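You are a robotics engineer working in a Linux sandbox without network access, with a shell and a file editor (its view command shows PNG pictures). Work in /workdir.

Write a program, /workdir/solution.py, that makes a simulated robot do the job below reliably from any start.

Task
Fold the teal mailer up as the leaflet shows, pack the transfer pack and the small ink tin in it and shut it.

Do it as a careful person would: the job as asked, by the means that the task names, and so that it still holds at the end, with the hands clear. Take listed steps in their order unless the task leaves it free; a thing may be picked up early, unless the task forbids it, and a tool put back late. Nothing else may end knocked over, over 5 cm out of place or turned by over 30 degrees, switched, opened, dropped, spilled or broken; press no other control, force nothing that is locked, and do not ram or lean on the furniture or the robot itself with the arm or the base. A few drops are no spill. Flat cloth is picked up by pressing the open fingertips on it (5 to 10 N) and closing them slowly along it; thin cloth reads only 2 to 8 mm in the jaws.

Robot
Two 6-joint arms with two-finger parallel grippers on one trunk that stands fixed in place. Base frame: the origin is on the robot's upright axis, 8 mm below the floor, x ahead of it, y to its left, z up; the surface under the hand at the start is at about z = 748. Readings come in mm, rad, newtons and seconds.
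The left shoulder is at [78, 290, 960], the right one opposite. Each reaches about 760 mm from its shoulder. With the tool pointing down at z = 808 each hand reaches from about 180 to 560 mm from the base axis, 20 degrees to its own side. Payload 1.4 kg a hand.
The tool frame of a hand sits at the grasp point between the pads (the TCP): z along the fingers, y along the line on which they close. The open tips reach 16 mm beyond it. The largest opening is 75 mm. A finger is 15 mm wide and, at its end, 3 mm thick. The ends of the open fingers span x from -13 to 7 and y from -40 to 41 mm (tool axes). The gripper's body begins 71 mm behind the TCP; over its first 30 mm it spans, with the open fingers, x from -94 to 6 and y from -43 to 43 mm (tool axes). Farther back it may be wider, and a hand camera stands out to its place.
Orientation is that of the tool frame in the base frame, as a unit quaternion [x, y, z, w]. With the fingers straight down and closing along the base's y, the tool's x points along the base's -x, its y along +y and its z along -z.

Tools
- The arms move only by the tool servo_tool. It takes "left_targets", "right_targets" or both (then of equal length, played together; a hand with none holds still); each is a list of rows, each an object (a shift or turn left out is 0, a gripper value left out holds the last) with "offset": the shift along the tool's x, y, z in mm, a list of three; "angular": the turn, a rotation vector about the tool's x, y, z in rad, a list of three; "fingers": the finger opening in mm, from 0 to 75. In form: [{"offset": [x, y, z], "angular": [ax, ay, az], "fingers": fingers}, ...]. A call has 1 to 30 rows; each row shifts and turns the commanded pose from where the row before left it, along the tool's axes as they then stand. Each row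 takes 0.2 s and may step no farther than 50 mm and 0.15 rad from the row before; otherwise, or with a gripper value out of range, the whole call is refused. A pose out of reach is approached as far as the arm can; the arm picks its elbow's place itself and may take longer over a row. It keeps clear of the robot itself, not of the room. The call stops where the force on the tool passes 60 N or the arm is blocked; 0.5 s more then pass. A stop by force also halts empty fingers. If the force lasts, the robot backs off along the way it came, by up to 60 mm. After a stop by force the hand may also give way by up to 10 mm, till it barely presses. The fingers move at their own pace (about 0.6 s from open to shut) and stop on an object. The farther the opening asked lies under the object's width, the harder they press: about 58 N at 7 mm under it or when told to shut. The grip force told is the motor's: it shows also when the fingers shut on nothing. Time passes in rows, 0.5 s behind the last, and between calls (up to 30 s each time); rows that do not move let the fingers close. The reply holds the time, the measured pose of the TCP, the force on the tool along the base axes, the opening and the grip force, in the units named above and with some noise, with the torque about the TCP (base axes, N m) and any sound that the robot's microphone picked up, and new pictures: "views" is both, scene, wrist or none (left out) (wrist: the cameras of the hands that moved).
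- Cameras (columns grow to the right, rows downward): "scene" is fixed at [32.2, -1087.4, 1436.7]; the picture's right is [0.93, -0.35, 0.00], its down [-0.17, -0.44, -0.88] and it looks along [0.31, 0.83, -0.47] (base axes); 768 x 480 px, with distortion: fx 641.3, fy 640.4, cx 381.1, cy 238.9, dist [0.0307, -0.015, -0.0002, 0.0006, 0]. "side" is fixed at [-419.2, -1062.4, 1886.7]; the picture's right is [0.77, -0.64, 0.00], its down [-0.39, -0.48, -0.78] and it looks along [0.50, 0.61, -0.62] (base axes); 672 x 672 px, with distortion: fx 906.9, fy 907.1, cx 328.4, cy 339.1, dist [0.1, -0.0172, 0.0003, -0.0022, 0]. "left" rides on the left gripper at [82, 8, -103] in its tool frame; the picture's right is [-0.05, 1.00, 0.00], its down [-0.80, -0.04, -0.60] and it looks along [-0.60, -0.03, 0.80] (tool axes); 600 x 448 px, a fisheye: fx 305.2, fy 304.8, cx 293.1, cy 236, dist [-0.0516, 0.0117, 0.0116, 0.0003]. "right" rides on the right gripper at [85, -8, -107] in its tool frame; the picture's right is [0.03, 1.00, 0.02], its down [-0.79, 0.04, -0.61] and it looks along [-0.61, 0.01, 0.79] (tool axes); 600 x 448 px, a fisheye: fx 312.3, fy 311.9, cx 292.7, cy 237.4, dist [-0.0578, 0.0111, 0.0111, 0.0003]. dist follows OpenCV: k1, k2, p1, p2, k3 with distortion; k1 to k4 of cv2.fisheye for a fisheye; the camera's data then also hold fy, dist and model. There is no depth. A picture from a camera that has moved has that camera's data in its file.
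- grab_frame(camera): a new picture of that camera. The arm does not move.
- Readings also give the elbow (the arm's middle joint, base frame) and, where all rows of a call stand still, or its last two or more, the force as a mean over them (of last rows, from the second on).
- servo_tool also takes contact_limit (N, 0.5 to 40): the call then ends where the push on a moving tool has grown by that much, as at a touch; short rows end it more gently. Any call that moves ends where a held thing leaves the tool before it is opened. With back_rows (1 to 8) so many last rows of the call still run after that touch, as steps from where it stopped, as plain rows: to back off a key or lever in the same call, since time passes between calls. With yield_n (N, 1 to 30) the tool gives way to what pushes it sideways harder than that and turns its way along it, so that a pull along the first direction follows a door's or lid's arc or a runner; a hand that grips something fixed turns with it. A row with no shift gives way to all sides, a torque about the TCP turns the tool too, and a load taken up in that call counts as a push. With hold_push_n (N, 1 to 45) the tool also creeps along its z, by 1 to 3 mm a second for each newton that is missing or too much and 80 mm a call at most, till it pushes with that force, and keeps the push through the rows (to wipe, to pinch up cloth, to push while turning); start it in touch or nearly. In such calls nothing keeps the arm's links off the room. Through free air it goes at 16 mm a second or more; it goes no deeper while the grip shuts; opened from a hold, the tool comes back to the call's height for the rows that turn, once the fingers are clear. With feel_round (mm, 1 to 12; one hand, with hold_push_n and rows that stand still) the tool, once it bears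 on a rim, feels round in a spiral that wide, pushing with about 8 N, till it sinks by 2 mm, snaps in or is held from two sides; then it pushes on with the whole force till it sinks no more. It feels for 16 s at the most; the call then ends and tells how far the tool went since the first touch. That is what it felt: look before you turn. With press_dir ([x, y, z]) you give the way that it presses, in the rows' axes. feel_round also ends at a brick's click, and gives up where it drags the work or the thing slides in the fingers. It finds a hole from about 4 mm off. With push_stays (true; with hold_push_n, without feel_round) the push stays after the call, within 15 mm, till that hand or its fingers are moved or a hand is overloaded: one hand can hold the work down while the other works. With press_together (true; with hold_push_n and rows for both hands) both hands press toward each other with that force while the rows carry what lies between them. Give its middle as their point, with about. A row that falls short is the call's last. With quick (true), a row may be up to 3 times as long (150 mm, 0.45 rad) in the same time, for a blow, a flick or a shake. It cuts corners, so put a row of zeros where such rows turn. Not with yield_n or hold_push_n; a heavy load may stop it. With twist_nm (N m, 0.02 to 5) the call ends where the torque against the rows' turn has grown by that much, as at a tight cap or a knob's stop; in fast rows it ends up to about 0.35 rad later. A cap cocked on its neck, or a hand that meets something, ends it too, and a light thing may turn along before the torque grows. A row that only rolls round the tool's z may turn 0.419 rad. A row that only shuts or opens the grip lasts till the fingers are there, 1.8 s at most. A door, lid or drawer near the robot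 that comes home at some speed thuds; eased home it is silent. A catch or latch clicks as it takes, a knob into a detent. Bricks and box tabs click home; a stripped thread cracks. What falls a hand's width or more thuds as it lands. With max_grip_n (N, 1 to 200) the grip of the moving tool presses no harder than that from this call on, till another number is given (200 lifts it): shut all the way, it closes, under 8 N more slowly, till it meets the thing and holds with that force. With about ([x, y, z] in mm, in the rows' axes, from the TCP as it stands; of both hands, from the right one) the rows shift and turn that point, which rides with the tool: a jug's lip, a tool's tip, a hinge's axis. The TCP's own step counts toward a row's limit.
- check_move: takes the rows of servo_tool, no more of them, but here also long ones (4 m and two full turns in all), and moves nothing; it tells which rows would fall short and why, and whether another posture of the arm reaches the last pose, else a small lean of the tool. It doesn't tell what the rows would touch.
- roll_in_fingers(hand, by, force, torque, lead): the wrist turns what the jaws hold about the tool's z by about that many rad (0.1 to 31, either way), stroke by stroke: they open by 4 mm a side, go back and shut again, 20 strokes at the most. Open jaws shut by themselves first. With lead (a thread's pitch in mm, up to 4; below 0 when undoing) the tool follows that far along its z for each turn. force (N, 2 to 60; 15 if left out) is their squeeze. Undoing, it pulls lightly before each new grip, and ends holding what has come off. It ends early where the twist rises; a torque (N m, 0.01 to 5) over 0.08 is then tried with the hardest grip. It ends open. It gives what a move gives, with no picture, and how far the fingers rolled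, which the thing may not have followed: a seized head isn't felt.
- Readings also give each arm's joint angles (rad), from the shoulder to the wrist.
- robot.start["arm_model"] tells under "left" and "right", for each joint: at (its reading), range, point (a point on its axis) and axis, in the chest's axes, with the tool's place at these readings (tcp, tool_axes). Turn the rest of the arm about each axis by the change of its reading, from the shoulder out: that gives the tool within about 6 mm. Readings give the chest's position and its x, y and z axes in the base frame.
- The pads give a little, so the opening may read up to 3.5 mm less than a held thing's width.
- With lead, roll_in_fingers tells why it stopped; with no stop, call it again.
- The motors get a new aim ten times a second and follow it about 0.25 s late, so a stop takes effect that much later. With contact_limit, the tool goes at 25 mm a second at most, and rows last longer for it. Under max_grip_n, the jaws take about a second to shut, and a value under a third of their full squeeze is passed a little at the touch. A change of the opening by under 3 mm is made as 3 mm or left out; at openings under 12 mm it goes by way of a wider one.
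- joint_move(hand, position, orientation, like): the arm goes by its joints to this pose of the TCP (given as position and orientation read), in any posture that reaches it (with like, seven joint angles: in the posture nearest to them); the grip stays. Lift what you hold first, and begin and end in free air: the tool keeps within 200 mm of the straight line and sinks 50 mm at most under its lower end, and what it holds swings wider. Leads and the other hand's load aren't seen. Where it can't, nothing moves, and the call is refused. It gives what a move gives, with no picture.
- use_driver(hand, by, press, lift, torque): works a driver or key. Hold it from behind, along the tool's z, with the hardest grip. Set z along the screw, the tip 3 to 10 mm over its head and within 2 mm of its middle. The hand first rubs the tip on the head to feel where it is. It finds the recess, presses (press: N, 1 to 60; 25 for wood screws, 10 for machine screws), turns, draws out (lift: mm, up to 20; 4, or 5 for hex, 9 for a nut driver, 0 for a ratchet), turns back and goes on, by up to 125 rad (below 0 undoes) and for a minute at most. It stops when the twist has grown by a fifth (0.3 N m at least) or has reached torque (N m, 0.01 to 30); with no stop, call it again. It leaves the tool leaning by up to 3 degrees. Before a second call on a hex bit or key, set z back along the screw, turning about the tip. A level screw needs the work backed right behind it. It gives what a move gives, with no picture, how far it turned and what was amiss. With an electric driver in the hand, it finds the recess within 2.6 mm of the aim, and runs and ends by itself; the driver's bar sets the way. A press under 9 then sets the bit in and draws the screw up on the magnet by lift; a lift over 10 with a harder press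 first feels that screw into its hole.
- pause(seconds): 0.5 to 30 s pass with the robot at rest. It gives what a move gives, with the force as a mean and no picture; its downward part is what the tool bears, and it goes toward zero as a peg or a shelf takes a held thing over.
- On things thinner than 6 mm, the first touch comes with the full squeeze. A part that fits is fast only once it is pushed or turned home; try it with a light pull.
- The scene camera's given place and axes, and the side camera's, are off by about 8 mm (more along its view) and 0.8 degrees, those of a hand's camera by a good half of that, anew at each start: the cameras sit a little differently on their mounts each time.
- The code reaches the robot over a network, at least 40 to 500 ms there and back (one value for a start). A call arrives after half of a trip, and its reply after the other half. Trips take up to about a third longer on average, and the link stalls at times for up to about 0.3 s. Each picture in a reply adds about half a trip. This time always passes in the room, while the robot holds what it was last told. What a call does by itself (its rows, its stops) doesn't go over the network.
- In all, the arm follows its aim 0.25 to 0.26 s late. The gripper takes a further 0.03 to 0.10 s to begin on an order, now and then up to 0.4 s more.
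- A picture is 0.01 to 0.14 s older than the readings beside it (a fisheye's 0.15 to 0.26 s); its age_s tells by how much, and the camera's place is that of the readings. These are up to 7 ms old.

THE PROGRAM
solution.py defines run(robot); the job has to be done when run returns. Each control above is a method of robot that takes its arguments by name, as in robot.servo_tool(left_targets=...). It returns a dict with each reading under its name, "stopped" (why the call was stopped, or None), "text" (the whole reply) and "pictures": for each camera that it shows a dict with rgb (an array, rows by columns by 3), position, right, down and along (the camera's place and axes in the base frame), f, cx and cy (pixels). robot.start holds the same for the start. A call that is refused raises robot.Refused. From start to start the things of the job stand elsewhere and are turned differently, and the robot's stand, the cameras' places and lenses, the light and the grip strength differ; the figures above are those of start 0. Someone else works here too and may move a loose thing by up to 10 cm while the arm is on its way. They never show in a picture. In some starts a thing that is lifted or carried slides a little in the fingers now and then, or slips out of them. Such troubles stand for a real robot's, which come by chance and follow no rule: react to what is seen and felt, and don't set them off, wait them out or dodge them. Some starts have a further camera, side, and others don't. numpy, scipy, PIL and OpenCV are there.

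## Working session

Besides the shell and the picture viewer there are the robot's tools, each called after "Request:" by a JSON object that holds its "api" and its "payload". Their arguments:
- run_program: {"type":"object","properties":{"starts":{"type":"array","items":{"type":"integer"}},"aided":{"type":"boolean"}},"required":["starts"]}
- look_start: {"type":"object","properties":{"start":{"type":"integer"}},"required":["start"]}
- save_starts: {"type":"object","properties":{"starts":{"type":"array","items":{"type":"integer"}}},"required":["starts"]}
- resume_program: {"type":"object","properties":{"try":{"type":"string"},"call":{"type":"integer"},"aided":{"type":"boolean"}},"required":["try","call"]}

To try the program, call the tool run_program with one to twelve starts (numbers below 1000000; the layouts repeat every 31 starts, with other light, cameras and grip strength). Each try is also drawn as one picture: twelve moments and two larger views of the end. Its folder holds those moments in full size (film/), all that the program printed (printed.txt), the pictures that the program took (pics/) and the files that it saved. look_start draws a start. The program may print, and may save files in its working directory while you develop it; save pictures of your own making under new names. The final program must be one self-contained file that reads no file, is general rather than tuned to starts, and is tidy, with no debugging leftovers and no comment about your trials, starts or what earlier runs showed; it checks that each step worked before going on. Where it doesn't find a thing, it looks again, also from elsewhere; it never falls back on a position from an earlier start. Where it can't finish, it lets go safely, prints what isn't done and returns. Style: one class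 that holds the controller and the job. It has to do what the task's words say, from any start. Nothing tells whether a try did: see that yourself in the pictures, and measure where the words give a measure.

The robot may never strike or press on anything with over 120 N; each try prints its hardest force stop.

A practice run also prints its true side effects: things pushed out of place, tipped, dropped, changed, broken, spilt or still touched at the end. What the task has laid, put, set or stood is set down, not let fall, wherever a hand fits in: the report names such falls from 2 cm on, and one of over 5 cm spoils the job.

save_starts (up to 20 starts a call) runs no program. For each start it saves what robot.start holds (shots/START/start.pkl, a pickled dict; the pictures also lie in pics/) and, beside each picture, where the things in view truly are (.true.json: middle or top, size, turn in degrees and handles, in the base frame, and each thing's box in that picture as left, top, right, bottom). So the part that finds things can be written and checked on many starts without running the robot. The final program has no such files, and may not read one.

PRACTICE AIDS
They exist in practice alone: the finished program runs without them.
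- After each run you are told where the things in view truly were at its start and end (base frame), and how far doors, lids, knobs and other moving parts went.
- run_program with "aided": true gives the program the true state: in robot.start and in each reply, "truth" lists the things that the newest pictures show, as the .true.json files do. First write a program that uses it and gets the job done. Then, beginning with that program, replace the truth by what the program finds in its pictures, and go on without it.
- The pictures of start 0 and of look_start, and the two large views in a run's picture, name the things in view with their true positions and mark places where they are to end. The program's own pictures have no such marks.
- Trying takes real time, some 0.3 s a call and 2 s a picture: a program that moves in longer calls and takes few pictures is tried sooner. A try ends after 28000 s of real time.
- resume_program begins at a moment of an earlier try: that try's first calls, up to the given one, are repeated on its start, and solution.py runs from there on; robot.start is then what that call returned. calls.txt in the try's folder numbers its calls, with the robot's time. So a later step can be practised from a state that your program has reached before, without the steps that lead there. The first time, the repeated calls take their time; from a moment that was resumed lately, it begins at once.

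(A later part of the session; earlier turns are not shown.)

```bash
cd /workdir; cat src/p3_motion.py; cat src/p4_seeing.py; cat src/p7_job.py
```

```text
# ------------------------------------------------------------------ the job

Stance = namedtuple("Stance", "pose opening push")    # the fingertips' pose, the gap between them, their force
SIDE = {"left": -1, "right": 1}
OTHER = {"left": "right", "right": "left"}
MOST_STRAIN = 0.26                                    # rad that a joint's aim may lie beyond its place
TABLE_Z, TABLE_Z_SPREAD = 742.0, 8.0
WORK_X = 400.0                                        # how far ahead of the robot the mailer is handiest
LEEWAY = 17.0                                         # how far it may stray from there
THING_GRIP = 14.0
TAB_FORCES = (24, 26, 30, 38, 45, 51, 51)             # the pushes that are tried in turn on a side wall's tabs
UPRIGHT = 73.0                                        # degrees from which a flap or wall counts as standing
TRIES = 5
# Where the cameras look from: the left hand's turn, the right hand's, and their roll.
LOOKOUTS = ((45, 45, 0), (5, 5, 0), (-45, -45, 0), (20, 20, -85), (20, 20, 0), (72, -15, 0), (20, -70, 0), (-70, 20, 0), (-15, 72, 0))
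FRONT = flat_pose(0, 0, 0, -90)                       # the base frame, turned like the mailer at work


def pushing(stance, factor):
    return stance._replace(push=factor * stance.push)


def raised(stance, height):
    return Stance(shift(z=height) @ stance.pose, stance.opening, np.zeros(3))


def drawn_back(stance, by):
    return Stance(stance.pose @ shift(z=-by), stance.opening, np.zeros(3))


def moved(stance, by):
    return stance._replace(pose=shift(*by) @ stance.pose)


def unpack(hand, stance):
    """A stance as numbers to go straight between: place, lean, the camera's heading, opening, push."""
    across = np.cross(-UP, stance.pose[:3, 2])
    lean = unit(across) * np.arctan2(np.linalg.norm(across), -stance.pose[2, 2])
    home = -140 * SIDE[hand]
    side = home + wrap(yaw_of(rot(-lean) @ stance.pose[:3, :3]) - home)
    return np.r_[stance.pose[:3, 3], lean, side, stance.opening, stance.push]


class MailerJob:
    """Drives both arms and does the job. A step that goes wrong raises RuntimeError."""

    def __init__(self, robot):
        self.robot = robot
        self.reply = robot.start
        self.chain = {hand: arm_chain(robot.start, hand) for hand in HANDS}
        self.errors = {hand: ERROR_MEAN.copy() for hand in HANDS}
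        self.mount = {hand: inv(self.read_pose(hand)) @ camera_pose(robot.start["pictures"][hand]) for hand in HANDS}
        self.gains = {hand: white_balance(robot.start["pictures"][hand]) for hand in HANDS}
        self.droop = {hand: np.zeros(6) for hand in HANDS}
        self.command, self.aimed, self.lag, self.goal = {}, {}, {}, {}
        for hand in HANDS:
            self.take_over(hand)
        self.failures = (RuntimeError, robot.Refused)
        self.views, self.sightings, self.placements, self.things = [], [], [], {}
        self.floor = self.target = self.ground = self.room = self.source = None
        self.angles, self.locked, self.packed = dict(FLAT), set(), set()
        self.clicks, self.retries, self.leeway = 0, 0, LEEWAY

    # ---------------------------------------------------------- moving

    def read_pose(self, hand):
        turn = Rotation.from_quat(self.reply[f"{hand}_orientation"]).as_matrix()
        return pose(turn, self.reply[f"{hand}_position"]) @ TIP

    def joints(self, hand):
        free = {**self.chain[hand], "range": self.chain[hand]["range"] + (-1, 1)}
        return inverse(free, self.read_pose(hand), np.array(self.reply[f"{hand}_joint angles"])[JOINTS])[0]

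    def tip(self, hand):
        return true_tip(self.chain[hand], self.errors[hand], self.joints(hand))

    def width(self, hand):
        return self.reply[f"{hand}_gripper_width"]

    def take_over(self, hand):
        """Goes on from where the arm has got to."""
        self.command[hand], self.aimed[hand], self.lag[hand] = self.read_pose(hand), self.joints(hand), np.zeros(6)
        self.goal[hand] = Stance(self.tip(hand), self.width(hand), np.zeros(3))

    def stance(self, hand, point, tool, opening=0, finger=0, push=(0, 0, 0), frame=None):
        """A stance given for the right hand in the mailer's frame; the left hand gets its mirror image.

        With finger (1 or -1, along the tool's y) the point is that finger's tip, else the middle.
        """
        mirror = (self.floor if frame is None else frame) @ np.diag([SIDE[hand], 1, 1, 1])
        local = pose(tool, point) @ shift(y=-finger * opening / 2)
        return Stance(mirror @ local @ np.diag([1, SIDE[hand], 1, 1]), opening, mirror[:3, :3] @ push)

    def swung(self, hand, point, turn):
        """A hand's present stance, turned about a point by a rotation vector in degrees; both as for the right hand."""
        mirror, goal = self.floor @ np.diag([SIDE[hand], 1, 1, 1]) @ shift(*point), self.goal[hand]
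        return goal._replace(pose=mirror @ pose(rot(np.multiply(turn, DEG)), (0, 0, 0)) @ inv(mirror) @ goal.pose)

    def solve(self, hand, target, q):
        """The motor angles near q that truly put the fingertips at a pose, and by how much they miss it."""
        chain, errors = self.chain[hand], self.errors[hand]
        error = joint_error(chain, errors, q)
        links, miss = inverse({**chain, "range": chain["range"] + error[:, None]}, inv(twist(errors[10:16])) @ target, q + error)
        return links - joint_error(chain, errors, links - joint_error(chain, errors, links)), miss

    def posture(self, hand, target, near, slack, lead):
        """Motor angles for a pose, with the hand leant by a few degrees if the arm's length or the trunk asks for that."""
        nearly = []
        for lean in sorted(np.linspace(-9, 9, 13), key=abs):
            q, miss = self.solve(hand, pose(rot([0, lean * DEG, 0]) @ target[:3, :3], target[:3, 3]), near)
            if miss <= slack and not meets_trunk(self.chain[hand], q + lead):
                if miss <= 5:
                    return q
                nearly.append((miss + abs(lean), q))
        if not nearly:
            raise RuntimeError(f"the {hand} hand can't reach {target[:3, 3].round()}")
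        return min(nearly, key=lambda found: found[0])[1]

    def homeward(self, hand, point):
        """The heading from a point to a hand's shoulder, and how far that is."""
        x, y, _ = self.chain[hand]["point"][0] - point
        return np.arctan2(y, x) / DEG, np.hypot(x, y)

    def easy_posture(self, hand, stance):
        """Joint angles well within their ranges, with the arm turned toward a stance."""
        chain, home = self.chain[hand], self.homeward(hand, stance.pose[:3, 3])[0]
        easy = pose(aim(home, 15, home), chain["point"][0] * (1, 1, 0) - 380 * heading(home) + 880 * UP)
        return inverse(chain, easy, chain["at"], 60)[0]

    def plan(self, hand, stances, slack, bearing):
        """For each stance a servo row, allowing for the joints' friction and softness, and the arm's state after it."""
        chain, q, lag, command = self.chain[hand], self.aimed[hand], self.lag[hand], self.command[hand]
        (_, opening, push), rows = self.goal[hand], []
        for stance, following in zip(stances, stances[1:] + stances[-1:]):
            before, q = q, self.posture(hand, stance.pose, q, slack, lag + self.droop[hand])
            tip, points, axes = forward(chain, q)
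            give = np.cross(axes, apply(tip, (0, 0, -bearing)) - points) / STIFFNESS[:, None]
            lag = np.clip(lag + 2 * (q - before) + 0.5 * give @ (stance.push - push), -FRICTION_LAG, FRICTION_LAG)
            strain = give @ stance.push
            while np.abs(strain).max() > (0.05 if meets_trunk(chain, q + strain) else MOST_STRAIN):
                strain *= 0.97
            step = TIP @ inv(command) @ forward(chain, q + lag + strain + self.droop[hand])[0] @ inv(TIP)
            step = blend(np.eye(4), step, 1 / max(1, np.linalg.norm(step[:3, 3]) / 49, np.linalg.norm(rotvec(step)) / 0.148))
            command, push = command @ inv(TIP) @ step @ TIP, stance.push
            row, change = {"offset": step[:3, 3].tolist(), "angular": rotvec(step).tolist()}, abs(stance.opening - opening)
            if change >= 4 or (change > 0.5 and following.opening == stance.opening):
                opening = row["fingers"] = float(np.clip(stance.opening, 0, 75))
            rows.append((row, (q, lag, command, stance)))
        return rows

    def play(self, plans, options):
        """Sends the hands' planned rows. Returns how many of them were run and, if not all, why."""
        done, trouble, count = 0, "", max(map(len, plans.values()))
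        while done < count and not trouble:
            targets = {f"{hand}_targets": [row for row, _ in plan[done:done + 30]] for hand, plan in plans.items()}
            self.reply = self.robot.servo_tool(**targets, **options)
            self.clicks += str(self.reply.get("heard")).count("click")
            trouble = self.reply["stopped"] or "; ".join(f"{key}: {why}" for key, why in self.reply.items() if "out of reach" in key)
            last = re.search(r"row (\d+)", trouble)
            done = min(count, done + (int(last[1]) if last else 30))
            for hand, plan in plans.items():
                self.aimed[hand], self.lag[hand], self.command[hand], self.goal[hand] = plan[done - 1][1]
        return done, trouble

    def move(self, paths, step=35, sliding=3, slack=5, bearing=0, **options):
        """Takes one or both hands through their stances, together and on straight lines.

        sliding: how often to go on when the robot stops because card has slid between the fingers;
        slack: by how much the arm may fall short of a pose; bearing: how far behind the fingertips the hand pushes.
        """
        dense = {hand: [self.goal[hand]] for hand in paths}
        for k in range(max(map(len, paths.values()))):
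            legs = {hand: (dense[hand][-1], path[min(k, len(path) - 1)]) for hand, path in paths.items()}
            ends = {hand: [unpack(hand, stance) for stance in leg] for hand, leg in legs.items()}
            count = 1 + int(max(max(np.linalg.norm(d[:3]) / step, (np.linalg.norm(d[3:6]) + abs(d[6]) * DEG) / 0.125,
                                    abs(d[7]) / min(step, 20), np.linalg.norm(d[8:]) / 3)
                                for d in (b - a for a, b in ends.values())))
            for hand, (a, b) in ends.items():
                dense[hand] += [Stance(pose(rot(x[3:6]) @ aim(x[6]), x[:3]), x[7], x[8:])
                                for x in np.linspace(a, b, count + 1)[1:-1]] + [legs[hand][1]]
        done, trouble = self.play({hand: self.plan(hand, stances[1:], slack, bearing) for hand, stances in dense.items()}, options)
        if self.reply["stopped"] and trouble:
            rest = {hand: dense[hand][done:] if hand in paths else [self.goal[hand]] for hand in HANDS}
            for hand in HANDS:
                self.take_over(hand)
            if sliding and "left the tool" in trouble:
                return self.move(rest, step, sliding - 1, slack, bearing)
        elif trouble:
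            for hand in paths:
                self.command[hand] = self.read_pose(hand) @ inv(forward(self.chain[hand], self.aimed[hand])[0]) @ self.command[hand]
            if all(float(mm) < 10 and float(rad) < 0.1 for mm, rad in re.findall(r"by ([\d.]+) mm and ([\d.]+) rad", trouble)):
                return self.move({hand: stances[done + 1:] for hand, stances in dense.items()}, step, sliding, slack, bearing)
        if trouble:
            raise RuntimeError(f"a move was cut short ({trouble})")

    def go(self, hand, *stances, **options):
        self.move({hand: stances}, **options)

    def jump(self, hand, stance):
        """Goes to a stance in free air by the joints, which also makes the commanded pose known exactly."""
        q = self.solve(hand, stance.pose, self.easy_posture(hand, stance))[0]
        command = forward(self.chain[hand], q)[0]
        self.reply = self.robot.joint_move(hand=hand, position=(command @ inv(TIP))[:3, 3].tolist(),
                                           orientation=Rotation.from_matrix(command[:3, :3]).as_quat().tolist())
        self.aimed[hand], self.lag[hand], self.command[hand] = q, np.zeros(6), command
        self.goal[hand] = stance._replace(opening=self.goal[hand].opening)

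    def lookout(self, hand, turn=25, roll=0):
        """High over the table, by so many degrees toward the other hand, looking away from the shoulder or aside."""
        point = np.array([300, 60, 1000]) + 260 * heading(90 + turn)
        return self.stance(hand, point, aim(turn + roll - 90, 12, turn - 90), frame=FRONT)

    def travel(self, hand, stance):
        """Goes to a stance in free air by a way that stays high till the hand is nearly over it."""
        home, reach = self.homeward(hand, stance.pose[:3, 3])
        over = max(0, reach - 440) * heading(home) + np.clip((self.goal[hand].pose - stance.pose)[2, 3], 0, 120) * UP
        self.go(hand, *[moved(stance, over)][:int(over[2] > 20)], stance, step=36, slack=120)

    def park(self, hand):
        self.go(hand, self.lookout(hand, 0), slack=80)

    def release(self):
        """Eases off, lets go, and lifts both hands clear of everything, from wherever they have got to."""
        with suppress(*self.failures):
            self.move({hand: [Stance(self.tip(hand), self.goal[hand].opening, np.zeros(3))] for hand in HANDS}, slack=200)
        if self.source:
            with suppress(*self.failures):
                self.put_back()
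        for hand in sorted(HANDS, key=lambda h: -self.goal[h].pose[2, 3]):
            self.goal[hand] = self.goal[hand]._replace(opening=self.width(hand))
            opened = self.goal[hand]._replace(opening=min(75, self.width(hand) + 24))
            back = drawn_back(opened, 45)
            with suppress(*self.failures):
                self.move({hand: [opened, opened, back, raised(back, max(0, 990 - back.pose[2, 3]))]}, 25, slack=200, max_grip_n=200)
            with suppress(*self.failures):
                self.jump(hand, self.lookout(hand, 10))

    def recover(self, trouble):
        print(f"Trying again: {trouble}.")
        self.release()

    # ---------------------------------------------------------- seeing

    def camera(self, hand, q, errors):
        return true_tip(self.chain[hand], errors, q) @ self.mount[hand] @ twist(errors[16:])

    def view(self, name):
        """A new picture of a resting hand's camera, with the arms masked out. In free air, the arm's droop is learnt too."""
        picture = self.robot.grab_frame(camera=name)["pictures"][name]
        if not self.goal[name].push.any():
            self.droop[name] += 0.2 * np.clip(self.aimed[name] - self.joints(name), -0.015, 0.015)
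        hulls, balls = [], []
        for hand in HANDS:
            q, errors = self.joints(hand), self.errors[hand]
            hulls += [apply(self.tip(hand), finger_hull(side, self.width(hand))) for side in (-1, 1)]
            arm = arm_balls(self.chain[hand], q + joint_error(self.chain[hand], errors, q))
            arm[:, :3] = apply(twist(errors[10:16]), arm[:, :3])
            balls += list(arm[:-3] if hand == name else arm)
        view = make_view(picture, self.gains[name], self.camera(name, self.joints(name), self.errors[name]), hulls, balls)
        return {**view, "hand": name, "joints": self.joints(name)}

    def settle(self):
        self.reply = self.robot.pause(seconds=0.5)

    def sight(self, hand, anew=False):
        """Measures a hand's camera against the flat blank, and learns the arm's errors from it."""
        view = self.view(hand)
        self.views.append(view)
        known = sum(s[0] == hand for s in self.sightings)
        seen = sight_blank(view, self.floor, known < 4 or anew) if known else None
        if seen is None:
            guess, score = search_blank(view, self.floor[2, 3] if self.placements else TABLE_Z)
            seen = sight_blank(view, guess, True) if score > 0.35 else None
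        if seen is None:
            return False
        found = view["pose"] @ inv(seen[0])
        if not self.placements or anew or (known and apart(found, self.floor) > (12 if known >= 4 else 40)):
            self.placements.append([*found[:2, 3], yaw_of(found)])
        self.sightings.append((hand, len(self.placements) - 1, self.joints(hand), *seen))
        self.adjust()
        return True

    def adjust(self):
        """Fits both arms' errors, the table's height and the blank's places to all sightings."""
        count = len(self.placements)
        mean = np.r_[ERROR_MEAN, ERROR_MEAN, TABLE_Z, np.ravel(self.placements)]
        spread = np.r_[ERROR_SPREAD, ERROR_SPREAD, TABLE_Z_SPREAD, [300, 300, 90] * count]
        x = np.r_[self.errors["left"], self.errors["right"], mean[44:]]

        def miss(own, hand, q, camera, weight):
            e = inv(flat_pose(own[23], own[24], own[22], own[25]) @ camera) @ self.camera(hand, q, own[:22])
            return weight @ np.r_[rotvec(e), e[:3, 3]]

        for _ in range(2):
            r, j = np.zeros((len(self.sightings), 6)), np.zeros((len(self.sightings), 6, len(x)))
            for n, (hand, place, *seen) in enumerate(self.sightings):
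                own = np.r_[22 * HANDS.index(hand) + np.arange(22), 44, 45 + 3 * place + np.arange(3)]
                r[n] = miss(x[own], hand, *seen)
                j[n][:, own] = np.array([miss(x[own] + d, hand, *seen) - r[n] for d in np.diag(spread[own] * 1e-4)]).T / 1e-4
            trust = np.ones(len(r))
            for _ in range(4):
                information = np.einsum("n,nia,nib->ab", trust, j, j) + np.eye(len(x))
                step = -np.linalg.solve(information, np.einsum("n,nia,ni->a", trust, j, r) + (x - mean) / spread)
                trust = 1 / (1 + ((r + j @ step) ** 2).sum(1) / 30)
            x = x + step * spread
        self.errors = {"left": x[:22], "right": x[22:44]}
        for hand in HANDS:
            self.goal[hand] = self.goal[hand]._replace(pose=true_tip(self.chain[hand], self.errors[hand], self.aimed[hand]))
        self.placements = x[45:].reshape(-1, 3).tolist()
        self.floor = flat_pose(x[-3], x[-2], x[44], x[-1])

    def look_out(self, left, right, roll=0):
        self.move({hand: [self.lookout(hand, turn, roll)] for hand, turn in zip(HANDS, (left, right))})
        self.settle()

    def survey(self):
        """Looks over the table: finds the blank, the pack and the tin, the table's edge and what else stands there."""
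        for hand in HANDS:
            self.jump(hand, self.lookout(hand, 45))
        for count, lookout in enumerate(LOOKOUTS):
            if count < 4 or min(sum(s[0] == hand for s in self.sightings) for hand in HANDS) < 2:
                with suppress(*self.failures):
                    self.look_out(*lookout)
                for hand in HANDS:
                    self.sight(hand)
        if not self.sightings:
            raise RuntimeError("the flat mailer wasn't found")
        views = [{**view, "pose": self.camera(view["hand"], view["joints"], self.errors[view["hand"]])} for view in self.views]
        self.spot(views)
        self.ground, self.room = chart_table(views, self.floor, self.things.values())
        self.target = self.work_place()

    def find_blank(self):
        """Measures the blank again after it may have moved."""
        for turns in ((40, 40), (10, 10), (65, 0), (0, 65)):
            self.look_out(*turns)
            first = self.sight("left", True)
            if self.sight("right", not first) or first:
                return self.spot(self.views[-2:])
        raise RuntimeError("the flat mailer was lost from sight")

    def search(self, name):
        for lookout in LOOKOUTS:
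            self.look_out(*lookout)
            self.spot([self.view(hand) for hand in HANDS])
            if name in self.things:
                return
        raise RuntimeError(f"the {name} wasn't found")

    def overview(self, hand, parts=()):
        """The stance for looking at the mailer; nearer to the robot where that takes in a part that is to be seen."""
        near = self.angles["front"] < 38 and any("front" in part for part in parts)
        return self.stance(hand, (150, -20 - 40 * near, 175), aim(-65, 12 - 8 * near, -60))

    def look(self, *hands, at=(), earlier=()):
        """Measures the mailer from above with one hand's camera, or with both after letting go of it."""
        if not hands:
            self.let_go()
        self.move({hand: [self.overview(hand, at)] for hand in hands or HANDS}, 45, slack=60)
        self.measure(hands or HANDS, at, earlier)

    def look_at_side(self, hand):
        """Measures a side wall with the camera on its side, from straight above it and from outside."""
        self.go(hand, self.stance(hand, (112, 10, 170), aim(-105, 12, -80)), step=45, slack=60)
        self.settle()
        self.look(hand, at=[f"{hand} wall"], earlier=[self.view(hand)])

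    def measure(self, hands, parts, earlier=()):
        """Finds the mailer's place and folds from where the hands are, searching for the named parts."""
        self.settle()
        self.views = [*earlier, *map(self.view, hands)]
        fit = track(self.views, self.floor, self.angles, parts, self.locked)
        if fit["share"] < 0.6 or fit["count"] < 30:
            raise RuntimeError("the mailer isn't where it was")
        self.floor, self.angles = fit["floor"], fit["angles"]

    def calibrate(self):
        """Shows each hand's camera the flat blank from postures like those of the work."""
        postures = [((150, -40, 120), (-90, 40, 0)), ((130, 90, 140), (-70, 55, -30)), ((70, 40, 200), (-60, 30, -70)),
                    ((60, 20, 150), (-10, 45, -90)), ((70, -10, 110), (25, 10, -60)), ((40, 0, 130), (-10, 25, 0)),
                    ((-10, -40, 130), (-130, 20, 0)), ((80, -70, 110), (-90, 0, 0))]
        for hand in HANDS:
            self.park(OTHER[hand])
            for point, tool in postures:
                self.go(hand, self.stance(hand, point, aim(*tool)), slack=40)
                self.settle()
                self.sight(hand)

    def shut(self, hand):
        if self.angles["lid"] < 68:
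            if self.angles["tuck"] < 45:
                self.crease_tuck(hand)
            else:
                self.steady(OTHER[hand])
            self.look(hand, at=["lid"])
        self.go(hand, self.stance(hand, (130, -20, 235), aim(0, 32, 0), 60), slack=60)
        if self.angles["lid"] < 68:
            self.tuck_in(hand)
        self.let_go([OTHER[hand]])
        self.press_lid(hand)

    # ---------------------------------------------------------- the whole job

    def handle(self):
        """A hand and its stance for pinching something that stands upright on the mailer, if anything does."""
        for hand in HANDS:
            if f"{hand} outer" in self.locked:
                return hand, self.on_wall(hand, 44)
        if self.angles["front"] > UPRIGHT:
            hand = HANDS[int(self.floor[1, 3] < 0)]
            tool = rot([(90 - self.angles["front"]) * DEG, 0, 0]) @ aim(0, 15, 0)
            return hand, self.stance(hand, placed("front", (40, -98, 0), self.angles), tool, 44)
        for hand in HANDS:
            angle = self.angles[f"{hand} wing"]
            if angle > UPRIGHT:
                tool = rot([0, (90 - angle) * DEG, 0]) @ aim(-90, 35, -90)
                return hand, self.stance(hand, placed("right wing", (120, 185, 0), {"right wing": angle}), tool, 44)

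    def bring_back(self):
        """Drags the mailer back to its work place; while it is flat, slides it there."""
        if not self.handle():
            self.find_blank()
            return self.place_blank()
        self.target[2, 3] = self.floor[2, 3]
        way = self.target @ inv(self.floor)
        if self.angles["lid"] > 0 and self.packed:
            for hand in HANDS:
                self.steady(hand, 5)
            self.move({hand: [Stance(way @ place, opening, push + 2.6 * unit((way @ place - place)[:3, 3]))] * 3
                       for hand, (place, opening, push) in self.goal.items()}, 14, slack=30)
        else:
            hand, stance = self.handle()
            self.park(OTHER[hand])
            self.pinch(hand, stance, grip=25)
            there = Stance(way @ stance.pose, 0, stance.push)
            self.go(hand, raised(self.goal[hand], 4), raised(there, 4), there, step=14, slack=30)
        self.floor = self.target.copy()

    def filled(self):
        """How much of the box's floor, in square mm, the last pictures show covered by something that isn't teal."""
        points = apply(self.floor, np.mgrid[-84:85:4, -48:49:4, 14:15].reshape(3, -1).T)
        poses, votes = panel_poses(self.floor, self.angles), 0
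        for view in self.views:
            shown = card_depth(poses, view["pose"][:3, 3], points) > 1
            votes = votes + shown * sample(view["evidence"], project(view, points))
        return 16 * np.sum(votes < -0.5)

    def pack(self, name, x, aside):
        before = self.filled()
        for _ in range(TRIES):
            self.attempt((), self.put_in, name, x, aside)
            if self.filled() > before + 700:
                return self.packed.add(name)

    def open_steps(self):
        """What is still to do, in order: for each step its name, the parts that it moves, its method and arguments."""
        angles = self.angles
        unrolled = [hand for hand in ("right", "left") if f"{hand} outer" not in self.locked]
        clear = distance_from(draw_blank([self.floor, self.target])) - 50
        for name in self.in_way(clear + 25) if unrolled else ():
            yield f"move the {name} out of the way", (), self.set_aside, name, clear
        if angles["lid"] < 68 and self.astray() > (self.leeway if self.handle() else 35):
            yield "bring the mailer within reach", (), self.bring_back
        for hand in HANDS:
            if angles["back"] < 15 and angles[f"{hand} wing"] < UPRIGHT:
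                yield f"crease the lid's {hand} wing", [f"{hand} wing"], self.crease, hand, "wing"
        if angles["front"] < UPRIGHT and max(angles[f"{hand} front ear"] for hand in HANDS) < 60:
            parts = ["front", "right front ear", "left front ear"]
            yield "raise the front wall", parts, self.lift_front if angles["front"] < 15 else self.raise_front, "right"
        for hand in unrolled[::-1]:
            if angles[f"{hand} front ear"] < (UPRIGHT if angles["back"] < 15 else 55) and angles[f"{hand} outer"] < 15:
                yield f"turn the {hand} front ear in", [f"{hand} front ear"], self.turn_ear, hand
        for hand in HANDS:
            if angles["back"] < 15 and angles[f"{hand} back ear"] < UPRIGHT:
                yield f"turn the {hand} back ear in", [f"{hand} back ear"], self.crease, hand, "back ear"
        for hand in unrolled:
            yield f"roll the {hand} wall over the ears", ["back", "front", f"{hand} wall"], self.fold_side, hand
        for name, x, aside in ((PACK, -30, 0), (TIN, 52, 6)):
            if name not in self.packed:
                yield f"put the {name} in", (), self.pack, name, x, aside
        if angles["lid"] < 86:
            yield "shut the lid", ["lid"], self.shut, "left"

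    def find_mailer(self, parts):
        """Looks for the mailer from high up, whatever has become of it, and then from near by."""
        for turn, named in ((40, parts), (10, parts), (45, FOLD_CHOICES), (-25, FOLD_CHOICES)):
            with suppress(*self.failures):
                self.look_out(turn, turn)
                self.measure(HANDS, named)
                return self.look(at=named)
        raise RuntimeError("the mailer was lost from sight")

    def attempt(self, parts, step, *arguments):
        """Takes a step, and then looks at what has come of it."""
        self.leeway = LEEWAY
        try:
            step(*arguments)
            self.look(at=parts)
        except self.failures as trouble:
            if "reach" in str(trouble):
                self.leeway = LEEWAY / 3
            self.recover(trouble)
            self.find_mailer(parts)
        self.spot(self.views)

    def work(self):
        taken = []
        while step := next(self.open_steps(), None):
            self.retries = taken.count(step[0])
            if self.retries > TRIES:
                raise RuntimeError(f"it didn't work to {step[0]}")
            taken.append(step[0])
            self.attempt(*step[1:])

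    def run(self):
        try:
            self.survey()
            self.place_blank()
            self.attempt((), self.calibrate)
            self.work()
            print("The mailer is folded, packed and shut.")
        except self.failures as trouble:
            left = ["the whole job"] if self.target is None else [step[0] for step in self.open_steps()]
            print(f"Giving up: {trouble}. Not done: {'; '.join(left)}.")
        self.release()


def run(robot):
    MailerJob(robot).run()
```

```bash
cd /workdir; cat dev/mk.sh; cat dev/t23.py; cat dev/t20.py; cat dev/ed.py; ls dev; cat S; cat L
```

```text
#!/bin/bash
cd /workdir; cat src/p*.py > dev/core.py
import sys,json,inspect; sys.path.insert(0,'/workdir/dev')
from lab import *
import core,multiprocessing as mp
src=inspect.getsource(core.things_in).replace("append(thing)","append((thing,view['rgb'][labels==label]))"); exec(src,core.__dict__)
def one(d):
    V=load_views(d[14:]); z=V[-1]['floor'][2,3]-HALF_CARD; out={}
    for v in V:
        if v['tag'] not in('survey','find_blank','search','peer') and int(v['file'].split()[1][:3])%3: continue
        for k,L in core.things_in(v,z).items():
            for t,c in L:
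                if k not in v['truth']: continue
                w=(c[:,0]-c[:,2])/(c.sum(1)+20); ok=np.linalg.norm(t.centre[:2]-v['truth'][k]['centre'][:2])<70
                out.setdefault((k[-3:],bool(ok)),[]).append(np.percentile(w,95))
    return d[14:].split('start')[1]+' '+' '.join(f"{k}{'' if ok else '!'}{min(x)*100:.0f}-{max(x)*100:.0f}"+('' if ok else f'({len(x)})') for (k,ok),x in sorted(out.items()))
D={d.split('start')[1]:d for d in sorted(glob.glob('/workdir/runs/*')) if len(glob.glob(d+'/v0*.pkl'))>25}
print(*mp.Pool(2).map(one,D.values()),sep='; ')
"""detection of the things over the saved views"""
import sys; sys.path.insert(0,'/workdir/dev')
from lab import *
for run in sys.argv[1:]:
    V=load_views(run,('survey','pick','search')); V=[v for v in V if v['truth']]
    if not V: continue
    z=V[-1]['floor'][2,3]-HALF_CARD; o={PACK:[],TIN:[]}; T={}
    for v in V[::-1]: T={**T,**v['truth']}; v['T']=T
    for v in V[:20]:
        for k,ts in things_in(v,z).items():
            for t in ts:
                if k in v['T']:
                    e=np.linalg.norm((t.centre-v['T'][k]['centre'])[:2]); o[k].append(f"{v['tag'][0]}{e:.0f}" if e<60 else f"FALSE{v['file'].split()[1]}{t.centre[:2].round()}")
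    print(run,'pack',*o[PACK],'| tin',*o[TIN])
import glob
def sub(old,new,count=1):
    hits=[p for p in glob.glob('/workdir/src/p*.py')+['/workdir/dev/lab.py'] if old in open(p).read()]
    assert len(hits)==1,(hits,old[:60]); t=open(hits[0]).read(); assert count==0 or t.count(old)==count,(t.count(old),old[:60]); open(hits[0],'w').write(t.replace(old,new))
def method(new):
    """replace a function or method of the same name"""
    import re
    new=new.strip('\n')+'\n'; head=re.match(r'( *)def (\w+)\(',new); ind=head[1]
    pat=re.compile(r'^'+ind+r'def '+head[2]+r'\(.*?\n(?=\n+ {0,%d}\S|\Z)'%len(ind),re.S|re.M)
    hits=[p for p in glob.glob('/workdir/src/p*.py') if pat.search(open(p).read())]; assert len(hits)==1,(hits,head[2])
    t=open(hits[0]).read(); open(hits[0],'w').write(pat.sub(lambda m:new,t,1))
__pycache__
base.py
bench.py
c1.py
c2.py
c3.py
c4.py
c5.py
c6.py
cam.py
chart20.pkl
charts.pkl
chk.py
core.py
dry.py
ed.py
exp.py
fit0.py
from.txt
kin.py
lab.py
m1.py
mk.sh
mont.py
multi.sh
old
p.py
place.py
r1.py
r2.py
r3.py
r4.py
r5.py
r6.py
r7.py
t1.py
t10.py
t11.py
t12.py
t13.py
t14.py
t15.py
t16.py
t17.py
t18.py
t19.py
t2.py
t20.py
t21.py
t22.py
t23.py
t3.py
t4.py
t5.py
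t6.py
t7.py
t8.py
t9.py
tools_summary.py
whole.py
window.py
x_crank.py
x_ear.py
x_front.py
x_front2.py
x_pry.py
x_zfold.py
#!/usr/bin/env python3
"""compact step log of the last n runs"""
import sys,glob,re,os
a=sys.argv[1] if len(sys.argv)>1 else '1'
for d in (sorted(glob.glob('/workdir/runs/*'))[-int(a):] if a.isdigit() and len(a)<3 else sorted(glob.glob('/workdir/runs/'+a))):
    out=[]
    for l in open(d+'/log.txt'):
        l=re.sub(r' +',' ',l.strip()); l=re.sub(r'\[ ','[',l); l=re.sub(r' yaw-?[01]\b','',l); l=re.sub(r'\| box\[-?[0-3] -?[0-3]\]','',l); l=re.sub(r'(\d)\.([] ])',r'\1\2',l)
        l=re.sub(r'^(attempt|hold|fold_side|raise_front|tuck_in) ','@',l).replace('KEY heard ','').replace('; the commanded pose is now the measured one','').replace('the held thing ','').replace(' hand)',')')
        l=re.sub(r' +',' ',l).strip()
        if 'stops so far' in l: continue
        if re.fullmatch(r'@\d+',l) and len(sys.argv)<3: continue
        out.append(l)
    o=' '.join(out)
    for x,y in(('>> crease ','>'),('>> ','>'),('left','L'),('right','R'),('transfer ',''),('small ink ',''),('find_mailer ','f@')): o=o.replace(x,y)
    if len(sys.argv)<3:
        cut=[m.start() for m in re.finditer('TROUBLE|>fold_side|>bring|>set_aside',o)]
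        c0=o.find('>calibrate')
        if cut and 0<=c0<cut[0] and o[c0:cut[0]].count('>')<=11 and o[cut[0]:cut[0]+2]=='>f': o=o[:c0]+'(flat ok) '+o[cut[0]:]
    print('##',d.split('/')[-1],o[:1500]); print(*open(d+'/printed.txt').read().splitlines()[-1:],open(d+'/err.txt').read() if os.path.exists(d+'/err.txt') else '')
#!/bin/bash
rm -f /workdir/v/m.png; for d in $(ls -d /workdir/runs/* | sort | tail -${1:-1}); do echo ${d##*/}; sed -E 's/ tilt0//; s/ w0 g[0-9]+//g; s/ g-?0\b//g; s/ [A-Za-z]+=-?1\b//g; s/\[ +/[/g; s/ +/ /g; s/ yaw-?0 / /; s/([0-9])\.([] ])/\1\2/g' $d/log.txt; tail -5 $d/printed.txt; cat $d/err.txt 2>/dev/null; cp $d/m.png /workdir/v/m.png 2>/dev/null; done
```

```bash
cd /workdir; cat dev/whole.py; cat dev/lab.py
```

```text
import sys; sys.path.insert(0,'/workdir/dev')
from lab import *
@guarded
def run(robot):
    def short(s,name,*a): s.log({'slide':f"slide{a and a[0]}>{s.floor[:2,3].astype(int)}{yaw_of(s.floor):.0f}",'find_blank':f"={s.floor[:2,3].astype(int)}{yaw_of(s.floor):.0f}",'seat_tabs':f"tabs@{getattr(s,'top',0):.0f}"}.get(name,name))
    for n in('slide','find_blank','set_aside','rake','lift_side','seat_tabs','roll_side','press_side'): traced(n,short)
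    go=MailerJob.go
    def g(s,h,*st,**k):
        if k.get('bearing') and st[-1].push.any(): s.top=-st[-1].push[2]
        go(s,h,*st,**k)
    Lab.go=g
    s=Lab(robot); s.run()
    if s.truth: s.robot.grab_frame(camera='scene'); s.log('END',*[f"{SH[k]}{s.truth['teal mailer '+NAMES[k]]['now']:.0f}" for k in('lid','tuck')])
import os,pickle,time,glob,traceback
os.system('/workdir/dev/mk.sh')
from core import *
np.set_printoptions(suppress=True,linewidth=200,precision=1)
NAMES={'back':'back wall','front':'front wall','lid':'lid','tuck':'tuck flap'}; SH={'back':'B','front':'F','lid':'lid','tuck':'tuck'}
for sd in HANDS:
    for n,t,k in(('back ear','back ear','be'),('front ear','front ear','fe'),('outer','outer wall','o'),('top','wall top','t'),('inner','inner wall','i'),('wing','lid wing','w')):
        NAMES[f'{sd} {n}']=f'{sd} {t}'; SH[f'{sd} {n}']=sd[0].upper()+k
KEYS=set(pickle.load(open('/workdir/shots/8/start.pkl','rb')))|{'truth','stopped','text','pictures'}
class Spy:
    def __init__(s,robot,lab): s._r=robot; s.lab=lab; s.start=robot.start; s.Refused=robot.Refused
    def __getattr__(s,n):
        f=getattr(s._r,n)
        def g(**k):
            s.lab.calls+=1; r=f(**k)
            if r.get('pictures'): s.rgb=list(r['pictures'].values())[0]['rgb']
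            if 'truth' in r and r.get('pictures'): s.lab.truth.update({t['name']:{**t,'call':s.lab.calls} for t in r['truth']})
            for key in r:
                if key not in KEYS and not any(w in key for w in('joints allow','mean force','taken','stops so far')): s.lab.log('   KEY',key,r[key])
            return r
        return g
class Lab(MailerJob):
    def __init__(s,robot,resume=None):
        s.logf=open('log.txt','w'); s.shots=[]; s.calls=0; s.truth={}; s.t0=time.time()
        if resume:
            s.__dict__.update(pickle.load(open(glob.glob(f'/workdir/runs/{resume}.pkl')[0],'rb'))); s.robot=Spy(robot,s); s.views=[]; s.failures=(RuntimeError,robot.Refused); s.things=getattr(s,'things',{}); s.source=getattr(s,'source',None); D=getattr(s,'done',set()); s.packed=getattr(s,'packed',D&{PACK,TIN}); s.locked=getattr(s,'locked',{k for h in HANDS if h+' wall' in D for k in s.squared(h)}); s.angles.update(dict.fromkeys(s.locked,89.6)); s.leeway=LEEWAY; s.retries=getattr(s,'retries',0); s.gains=getattr(s,'gains',dict.fromkeys(HANDS,np.ones(3))); s.target=getattr(s,'target',flat_pose(390,0,s.floor[2,3],-90)); s.droop=getattr(s,'droop',{h:np.zeros(6) for h in HANDS})
            s.goal={h:g._replace(push=g.push*np.ones(3)) for h,g in s.goal.items()}
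        else: super().__init__(Spy(robot,s))
    def log(s,*a): print(*a,file=s.logf,flush=True)
    def save(s,name,say=1):
        pickle.dump({k:v for k,v in s.__dict__.items() if k not in('robot','logf','shots','t0','auto','peek','show','nmove','zoom','views','failures')},open(name+'.pkl','wb')); say and s.log('SAVED',name,'call',s.calls,'clock',s.reply['clock'],'real',round(time.time()-s.t0))
    clicks=0; last={}; auto=None; zoom=0; show=(); nmove=0
    def move(s,*a,**k):
        try: super().move(*a,**k)
        finally:
            if s.auto:
                f=[f for f in traceback.extract_stack() if f.name not in('move','go')][-1]; s.nmove+=1
                s.peek(f'{s.nmove} {f.name}',s.auto,show=s.show=='all' or s.nmove in s.show)
    def own(s,h): return apply(inv(s.floor),s.tip(h)[:3,3])*[SIDE[h],1,1]
    def true_floor(s):
        m=s.truth['teal mailer']; return flat_pose(*m['centre'],m['yaw'])
    def anchor(s): s.world=s.floor@inv(s.true_floor())
    def cheat(s):
        z=s.floor[2,3]; s.floor=s.world@s.true_floor(); s.floor[2,3]=z
        s.angles.update({k:s.truth['teal mailer '+n]['now'] for k,n in NAMES.items() if 'teal mailer '+n in s.truth})
    def shot(s,im,tag):
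        im=cv2.resize(im,(480,360),interpolation=cv2.INTER_AREA); cv2.putText(im,tag,(5,20),0,.6,(0,0,255),2); s.shots.append(im)
        S=s.shots+[s.shots[0]*0]*(-len(s.shots)%4); cv2.imwrite('m.png',np.vstack([np.hstack(S[i:i+4]) for i in range(0,len(S),4)]))
    def peek(s,tag,cams=('scene',),show=True):
        T={}
        for c in cams:
            r=s.robot.grab_frame(camera=c); T.update({t['name']:t for t in r.get('truth',[])}); p=r['pictures'][c]; im=p['rgb'][...,::-1]
            if c in('scene','side'):
                u=project(p,apply(s.floor,[0,30,80]),camera_pose(p)); w=520*p['f']/np.linalg.norm(s.floor[:3,3]-p['position'])
                im=cv2.warpAffine(im,np.array([[w/480,0,u[0]-w/2],[0,w/480,u[1]-w*3/8]]),(480,360),flags=cv2.INTER_CUBIC|cv2.WARP_INVERSE_MAP)
            elif s.zoom:
                u=project(p,apply(s.read_pose(c),[0,0,0]),camera_pose(p)); w=s.zoom
                im=cv2.warpAffine(im,np.array([[w/480,0,u[0]-w/2],[0,w/480,u[1]-w*3/8]]),(480,360),flags=cv2.INTER_CUBIC|cv2.WARP_INVERSE_MAP)
            if show: s.shot(im,tag)
        a=' '.join(f"{SH[k]}={T['teal mailer '+n]['now']:.0f}" for k,n in NAMES.items() if 'teal mailer '+n in T and abs(T['teal mailer '+n]['now']-s.last.get(k,0))>1.6 and not s.last.update({k:T['teal mailer '+n]['now']}))
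        m=T.get('teal mailer'); mm=''
        if m and hasattr(s,'world'):
            d=inv(s.floor)@s.world@s.true_floor(); mm=f"box{d[:3,3].round().astype(int)} yaw{yaw_of(d):.0f} tilt{m['tilt']}"
        s.log(tag,'|',a,'|',mm,*[f"{h[0]}{s.own(h).round().astype(int)} e{(s.floor[:3,:3].T@(s.tip(h)-s.goal[h].pose)[:3,3]*[SIDE[h],1,1]).round().astype(int)} f{(s.floor[:3,:3].T@s.reply[h+'_contact_force']*[SIDE[h],1,1]).round().astype(int)} w{s.width(h):.0f} g{s.reply[h+'_grasp_force']:.0f}" for h in HANDS if s.own(h)[2]<280])
def on(name,p,**a):
    A=dict.fromkeys(PANELS,0.); A.update({k.replace('_',' '):v for k,v in a.items()}); return apply(panel_poses(np.eye(4),A)[name],p)
def traced(name,after=None):
    f=getattr(Lab,name)
    if f.__name__=='g': return
    def g(s,*a,**k):
        try: return f(s,*a,**k)
        finally: after(s,name,*a)
    setattr(Lab,name,g)
def place_log(s,name,*a):
    m=s.truth['teal mailer']
    s.log(name,*[SEATS[list(x),:3].astype(int).tolist() if isinstance(x,tuple) else x for x in a[:1]],'est',s.floor[:3,3].round(),round(yaw_of(s.floor)),'true',np.array(m['centre']),m['yaw'],*[f"{n[-4:]}{t.centre[:2].round()}{(t.centre-s.truth[n]['centre'])[:2].round()}" for n,t in s.things.items() if n in s.truth and name!='slide'])
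def _view(s,name):
    v=MailerJob.view(s,name); tag=[f.name for f in traceback.extract_stack() if f.name not in('_view','g','sight','<listcomp>')][-1]
    pickle.dump(dict({k:x for k,x in v.items() if k not in('rgb','chroma','teal','clear')},clear=cv2.imencode('.png',v['clear'].astype(np.uint8))[1],truth=dict(s.truth),floor=s.floor,angles=dict(s.angles),world=getattr(s,'world',None),tag=tag,gains=s.gains[name],tip=s.tip(name),png=cv2.imencode('.png',s.robot.rgb)[1]),open(f'v{s.calls:03d}_{name}.pkl','wb')); return v
Lab.view=_view
def load_views(run,tag=None):
    out=[]
    for k,f in enumerate(sorted(glob.glob(f'/workdir/runs/{run}/v[0-9]*.pkl'))):
        d=pickle.load(open(f,'rb')); a,b=os.path.split(f)
        if tag and d['tag'] not in tag: continue
        rgb=cv2.imdecode(d['png'],1) if 'png' in d else cv2.imread([p for p in sorted(glob.glob(f'{a}/pics/*.png')) if '/000' not in p][k])[...,::-1]
        v=make_view({**d,'rgb':rgb},d.get('gains',white_balance({'rgb':rgb})),d['pose']); out.append({**d,**v,'clear':cv2.imdecode(d['clear'],0).astype(np.float32),'evidence':v['evidence']*cv2.imdecode(d['clear'],0),'file':a.split('/')[-1]+' '+b[1:-4]})
    return out
def montage(ims,cols,f='a'):
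    ims=ims+[ims[0]*0]*(-len(ims)%cols); cv2.imwrite(f'/workdir/v/{f}.png',np.vstack([np.hstack(ims[i:i+cols]) for i in range(0,len(ims),cols)]))
def guarded(f):
    def run(robot):
        try: f(robot)
        except Exception as e: print(repr(e)[:300],repr(e.__context__ or "")[:150],[(x.name,x.lineno) for x in traceback.extract_tb(e.__traceback__) if x.name not in('g','go','move','mv','p2')][1:],file=sys.stdout if hasattr(robot,'lab') else open('err.txt','w'))
    return run
import sys
def truth_line(s):
    a=' '.join(f"{SH[k]}={s.truth['teal mailer '+n]['now']:.0f}" for k,n in NAMES.items() if 'teal mailer '+n in s.truth and abs(s.truth['teal mailer '+n]['now']-s.last.get(k,0))>2.6 and not s.last.update({k:s.truth['teal mailer '+n]['now']}))
    d=inv(s.floor)@s.world@s.true_floor(); return f"{a} | box{d[:2,3].round().astype(int)} yaw{yaw_of(d):.0f} "
def cheat_measure(s,views,*a,**k):
    s.log([f.name for f in traceback.extract_stack() if f.name not in('look','cheat_measure','g')][-1],s.calls,truth_line(s)); s.cheat(); s.save(f'c{s.calls}',0)

def _measure(s,*a):
    tag=[f.name for f in traceback.extract_stack() if f.name not in('look','look_at_side','_measure','g')][-1]
    try: MailerJob.measure(s,*a)
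    except RuntimeError: tag+=' LOST'; raise
    finally:
        if s.truth:
            if not hasattr(s,'world'): s.anchor()
            e=' '.join(f"{SH[k]}{s.angles[k]-s.truth['teal mailer '+n]['now']:+.0f}" for k,n in NAMES.items() if 'teal mailer '+n in s.truth and s.truth['teal mailer '+n].get('call',0)>=s.calls-1 and abs(s.angles[k]-s.truth['teal mailer '+n]['now'])>5)
            s.log(tag,s.calls,truth_line(s),e and 'ERR '+e,f"{s.fit['share']:.2f}" if s.fit['share']<.8 else '')
        else:
            s.log(tag,s.calls,' '.join(f"{SH[k]}={s.angles[k]:.0f}" for k in NAMES if abs(s.angles[k]-s.last.get(k,0))>4 and not s.last.update({k:s.angles[k]})),f"{s.fit['share']:.2f}" if s.fit['share']<.8 else '')
        s.save(f'c{s.calls}',0)
Lab.measure=_measure
import core
def _track(*a): Lab.fit=track(*a); return Lab.fit
core.track=_track
def draw_fit(v,floor,angles,cam=None):
    im=np.clip(v['rgb'][...,::-1]*1.25,0,255).astype(np.uint8).copy(); v={**v,'pose':v['pose'] if cam is None else cam}
    n,l,uv,nm,kind=outline_in(v,panel_poses(floor,angles)); off=find_edges(v,uv,nm,kind,2)
    for p,o,k in zip(uv,off,kind): cv2.circle(im,(int(p[0]),int(p[1])),1,(0,255,0) if np.isfinite(o) else (0,0,255) if k!=SHADE_STEP else (255,0,255),-1)
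    cv2.putText(im,v['file'],(5,20),0,.5,(0,0,255),1); return im
def true_state(v):
    m=v['truth']['teal mailer']; F=v['world']@flat_pose(*m['centre'],m['yaw']); F[2,3]=v['floor'][2,3]
    return F,{**v['angles'],**{k:v['truth']['teal mailer '+n]['now'] for k,n in NAMES.items() if 'teal mailer '+n in v['truth']}}

def _attempt(s,parts,step,*a):
    s.log('>>',step.__name__,*[x for x in a if isinstance(x,str)]); MailerJob.attempt(s,parts,step,*a)
    if step.__name__=='put_in': s.log('filled',s.filled(),*[apply(inv(s.true_floor()),s.truth[n]['centre']).round() for n in(PACK,TIN) if n in s.truth])
def _recover(s,e):
    s.log('TROUBLE',s.calls,str(e)[:150],[f'{x.name}:{x.lineno}' for x in traceback.extract_tb(e.__traceback__) if x.name not in('g','go','move','mv','p2','attempt')]); s.troubles=getattr(s,'troubles',0)+1
    if s.troubles>s.patience: raise SystemError('too many troubles')
    MailerJob.recover(s,e)
Lab.patience=5
Lab.attempt=_attempt; Lab.recover=_recover
def stepwise(name):
    """split the moves made directly by a method into one move a stance"""
    go=MailerJob.go
    def g(s,hand,*st,**k):
        if sys._getframe(1).f_code.co_name!=name: return go(s,hand,*st,**k)
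        for x in st: go(s,hand,x,**k)
    Lab.go=g
def stepbraced(name):
    br=MailerJob.braced
    def g(s,hand,st,*a):
        if sys._getframe(1).f_code.co_name!=name: return br(s,hand,st,*a)
        for x in st: br(s,hand,[x],*a)
    Lab.braced=g
def fine(s,keys=('front','back','right outer','right top','right inner','right front ear','right back ear'),hand='right'):
    def pk(tag,cams=('scene',),show=True):
        lg=s.log; s.log=lambda *a:None; Lab.peek(s,tag,cams,show); del s.log
        if hasattr(s,'dry'): return
        h=hand; s.log(tag,*[f"{SH[k]}{s.truth['teal mailer '+NAMES[k]]['now']:.1f}"+'?'*(s.truth['teal mailer '+NAMES[k]]['call']<=s.calls-len(cams)) for k in keys],s.own(h).round().astype(int),f"f{(s.floor[:3,:3].T@s.reply[h+'_contact_force']*[SIDE[h],1,1]).round().astype(int)} w{s.width(h):.0f} g{s.reply[h+"_grasp_force"]:.0f}")
    s.peek=pk
```

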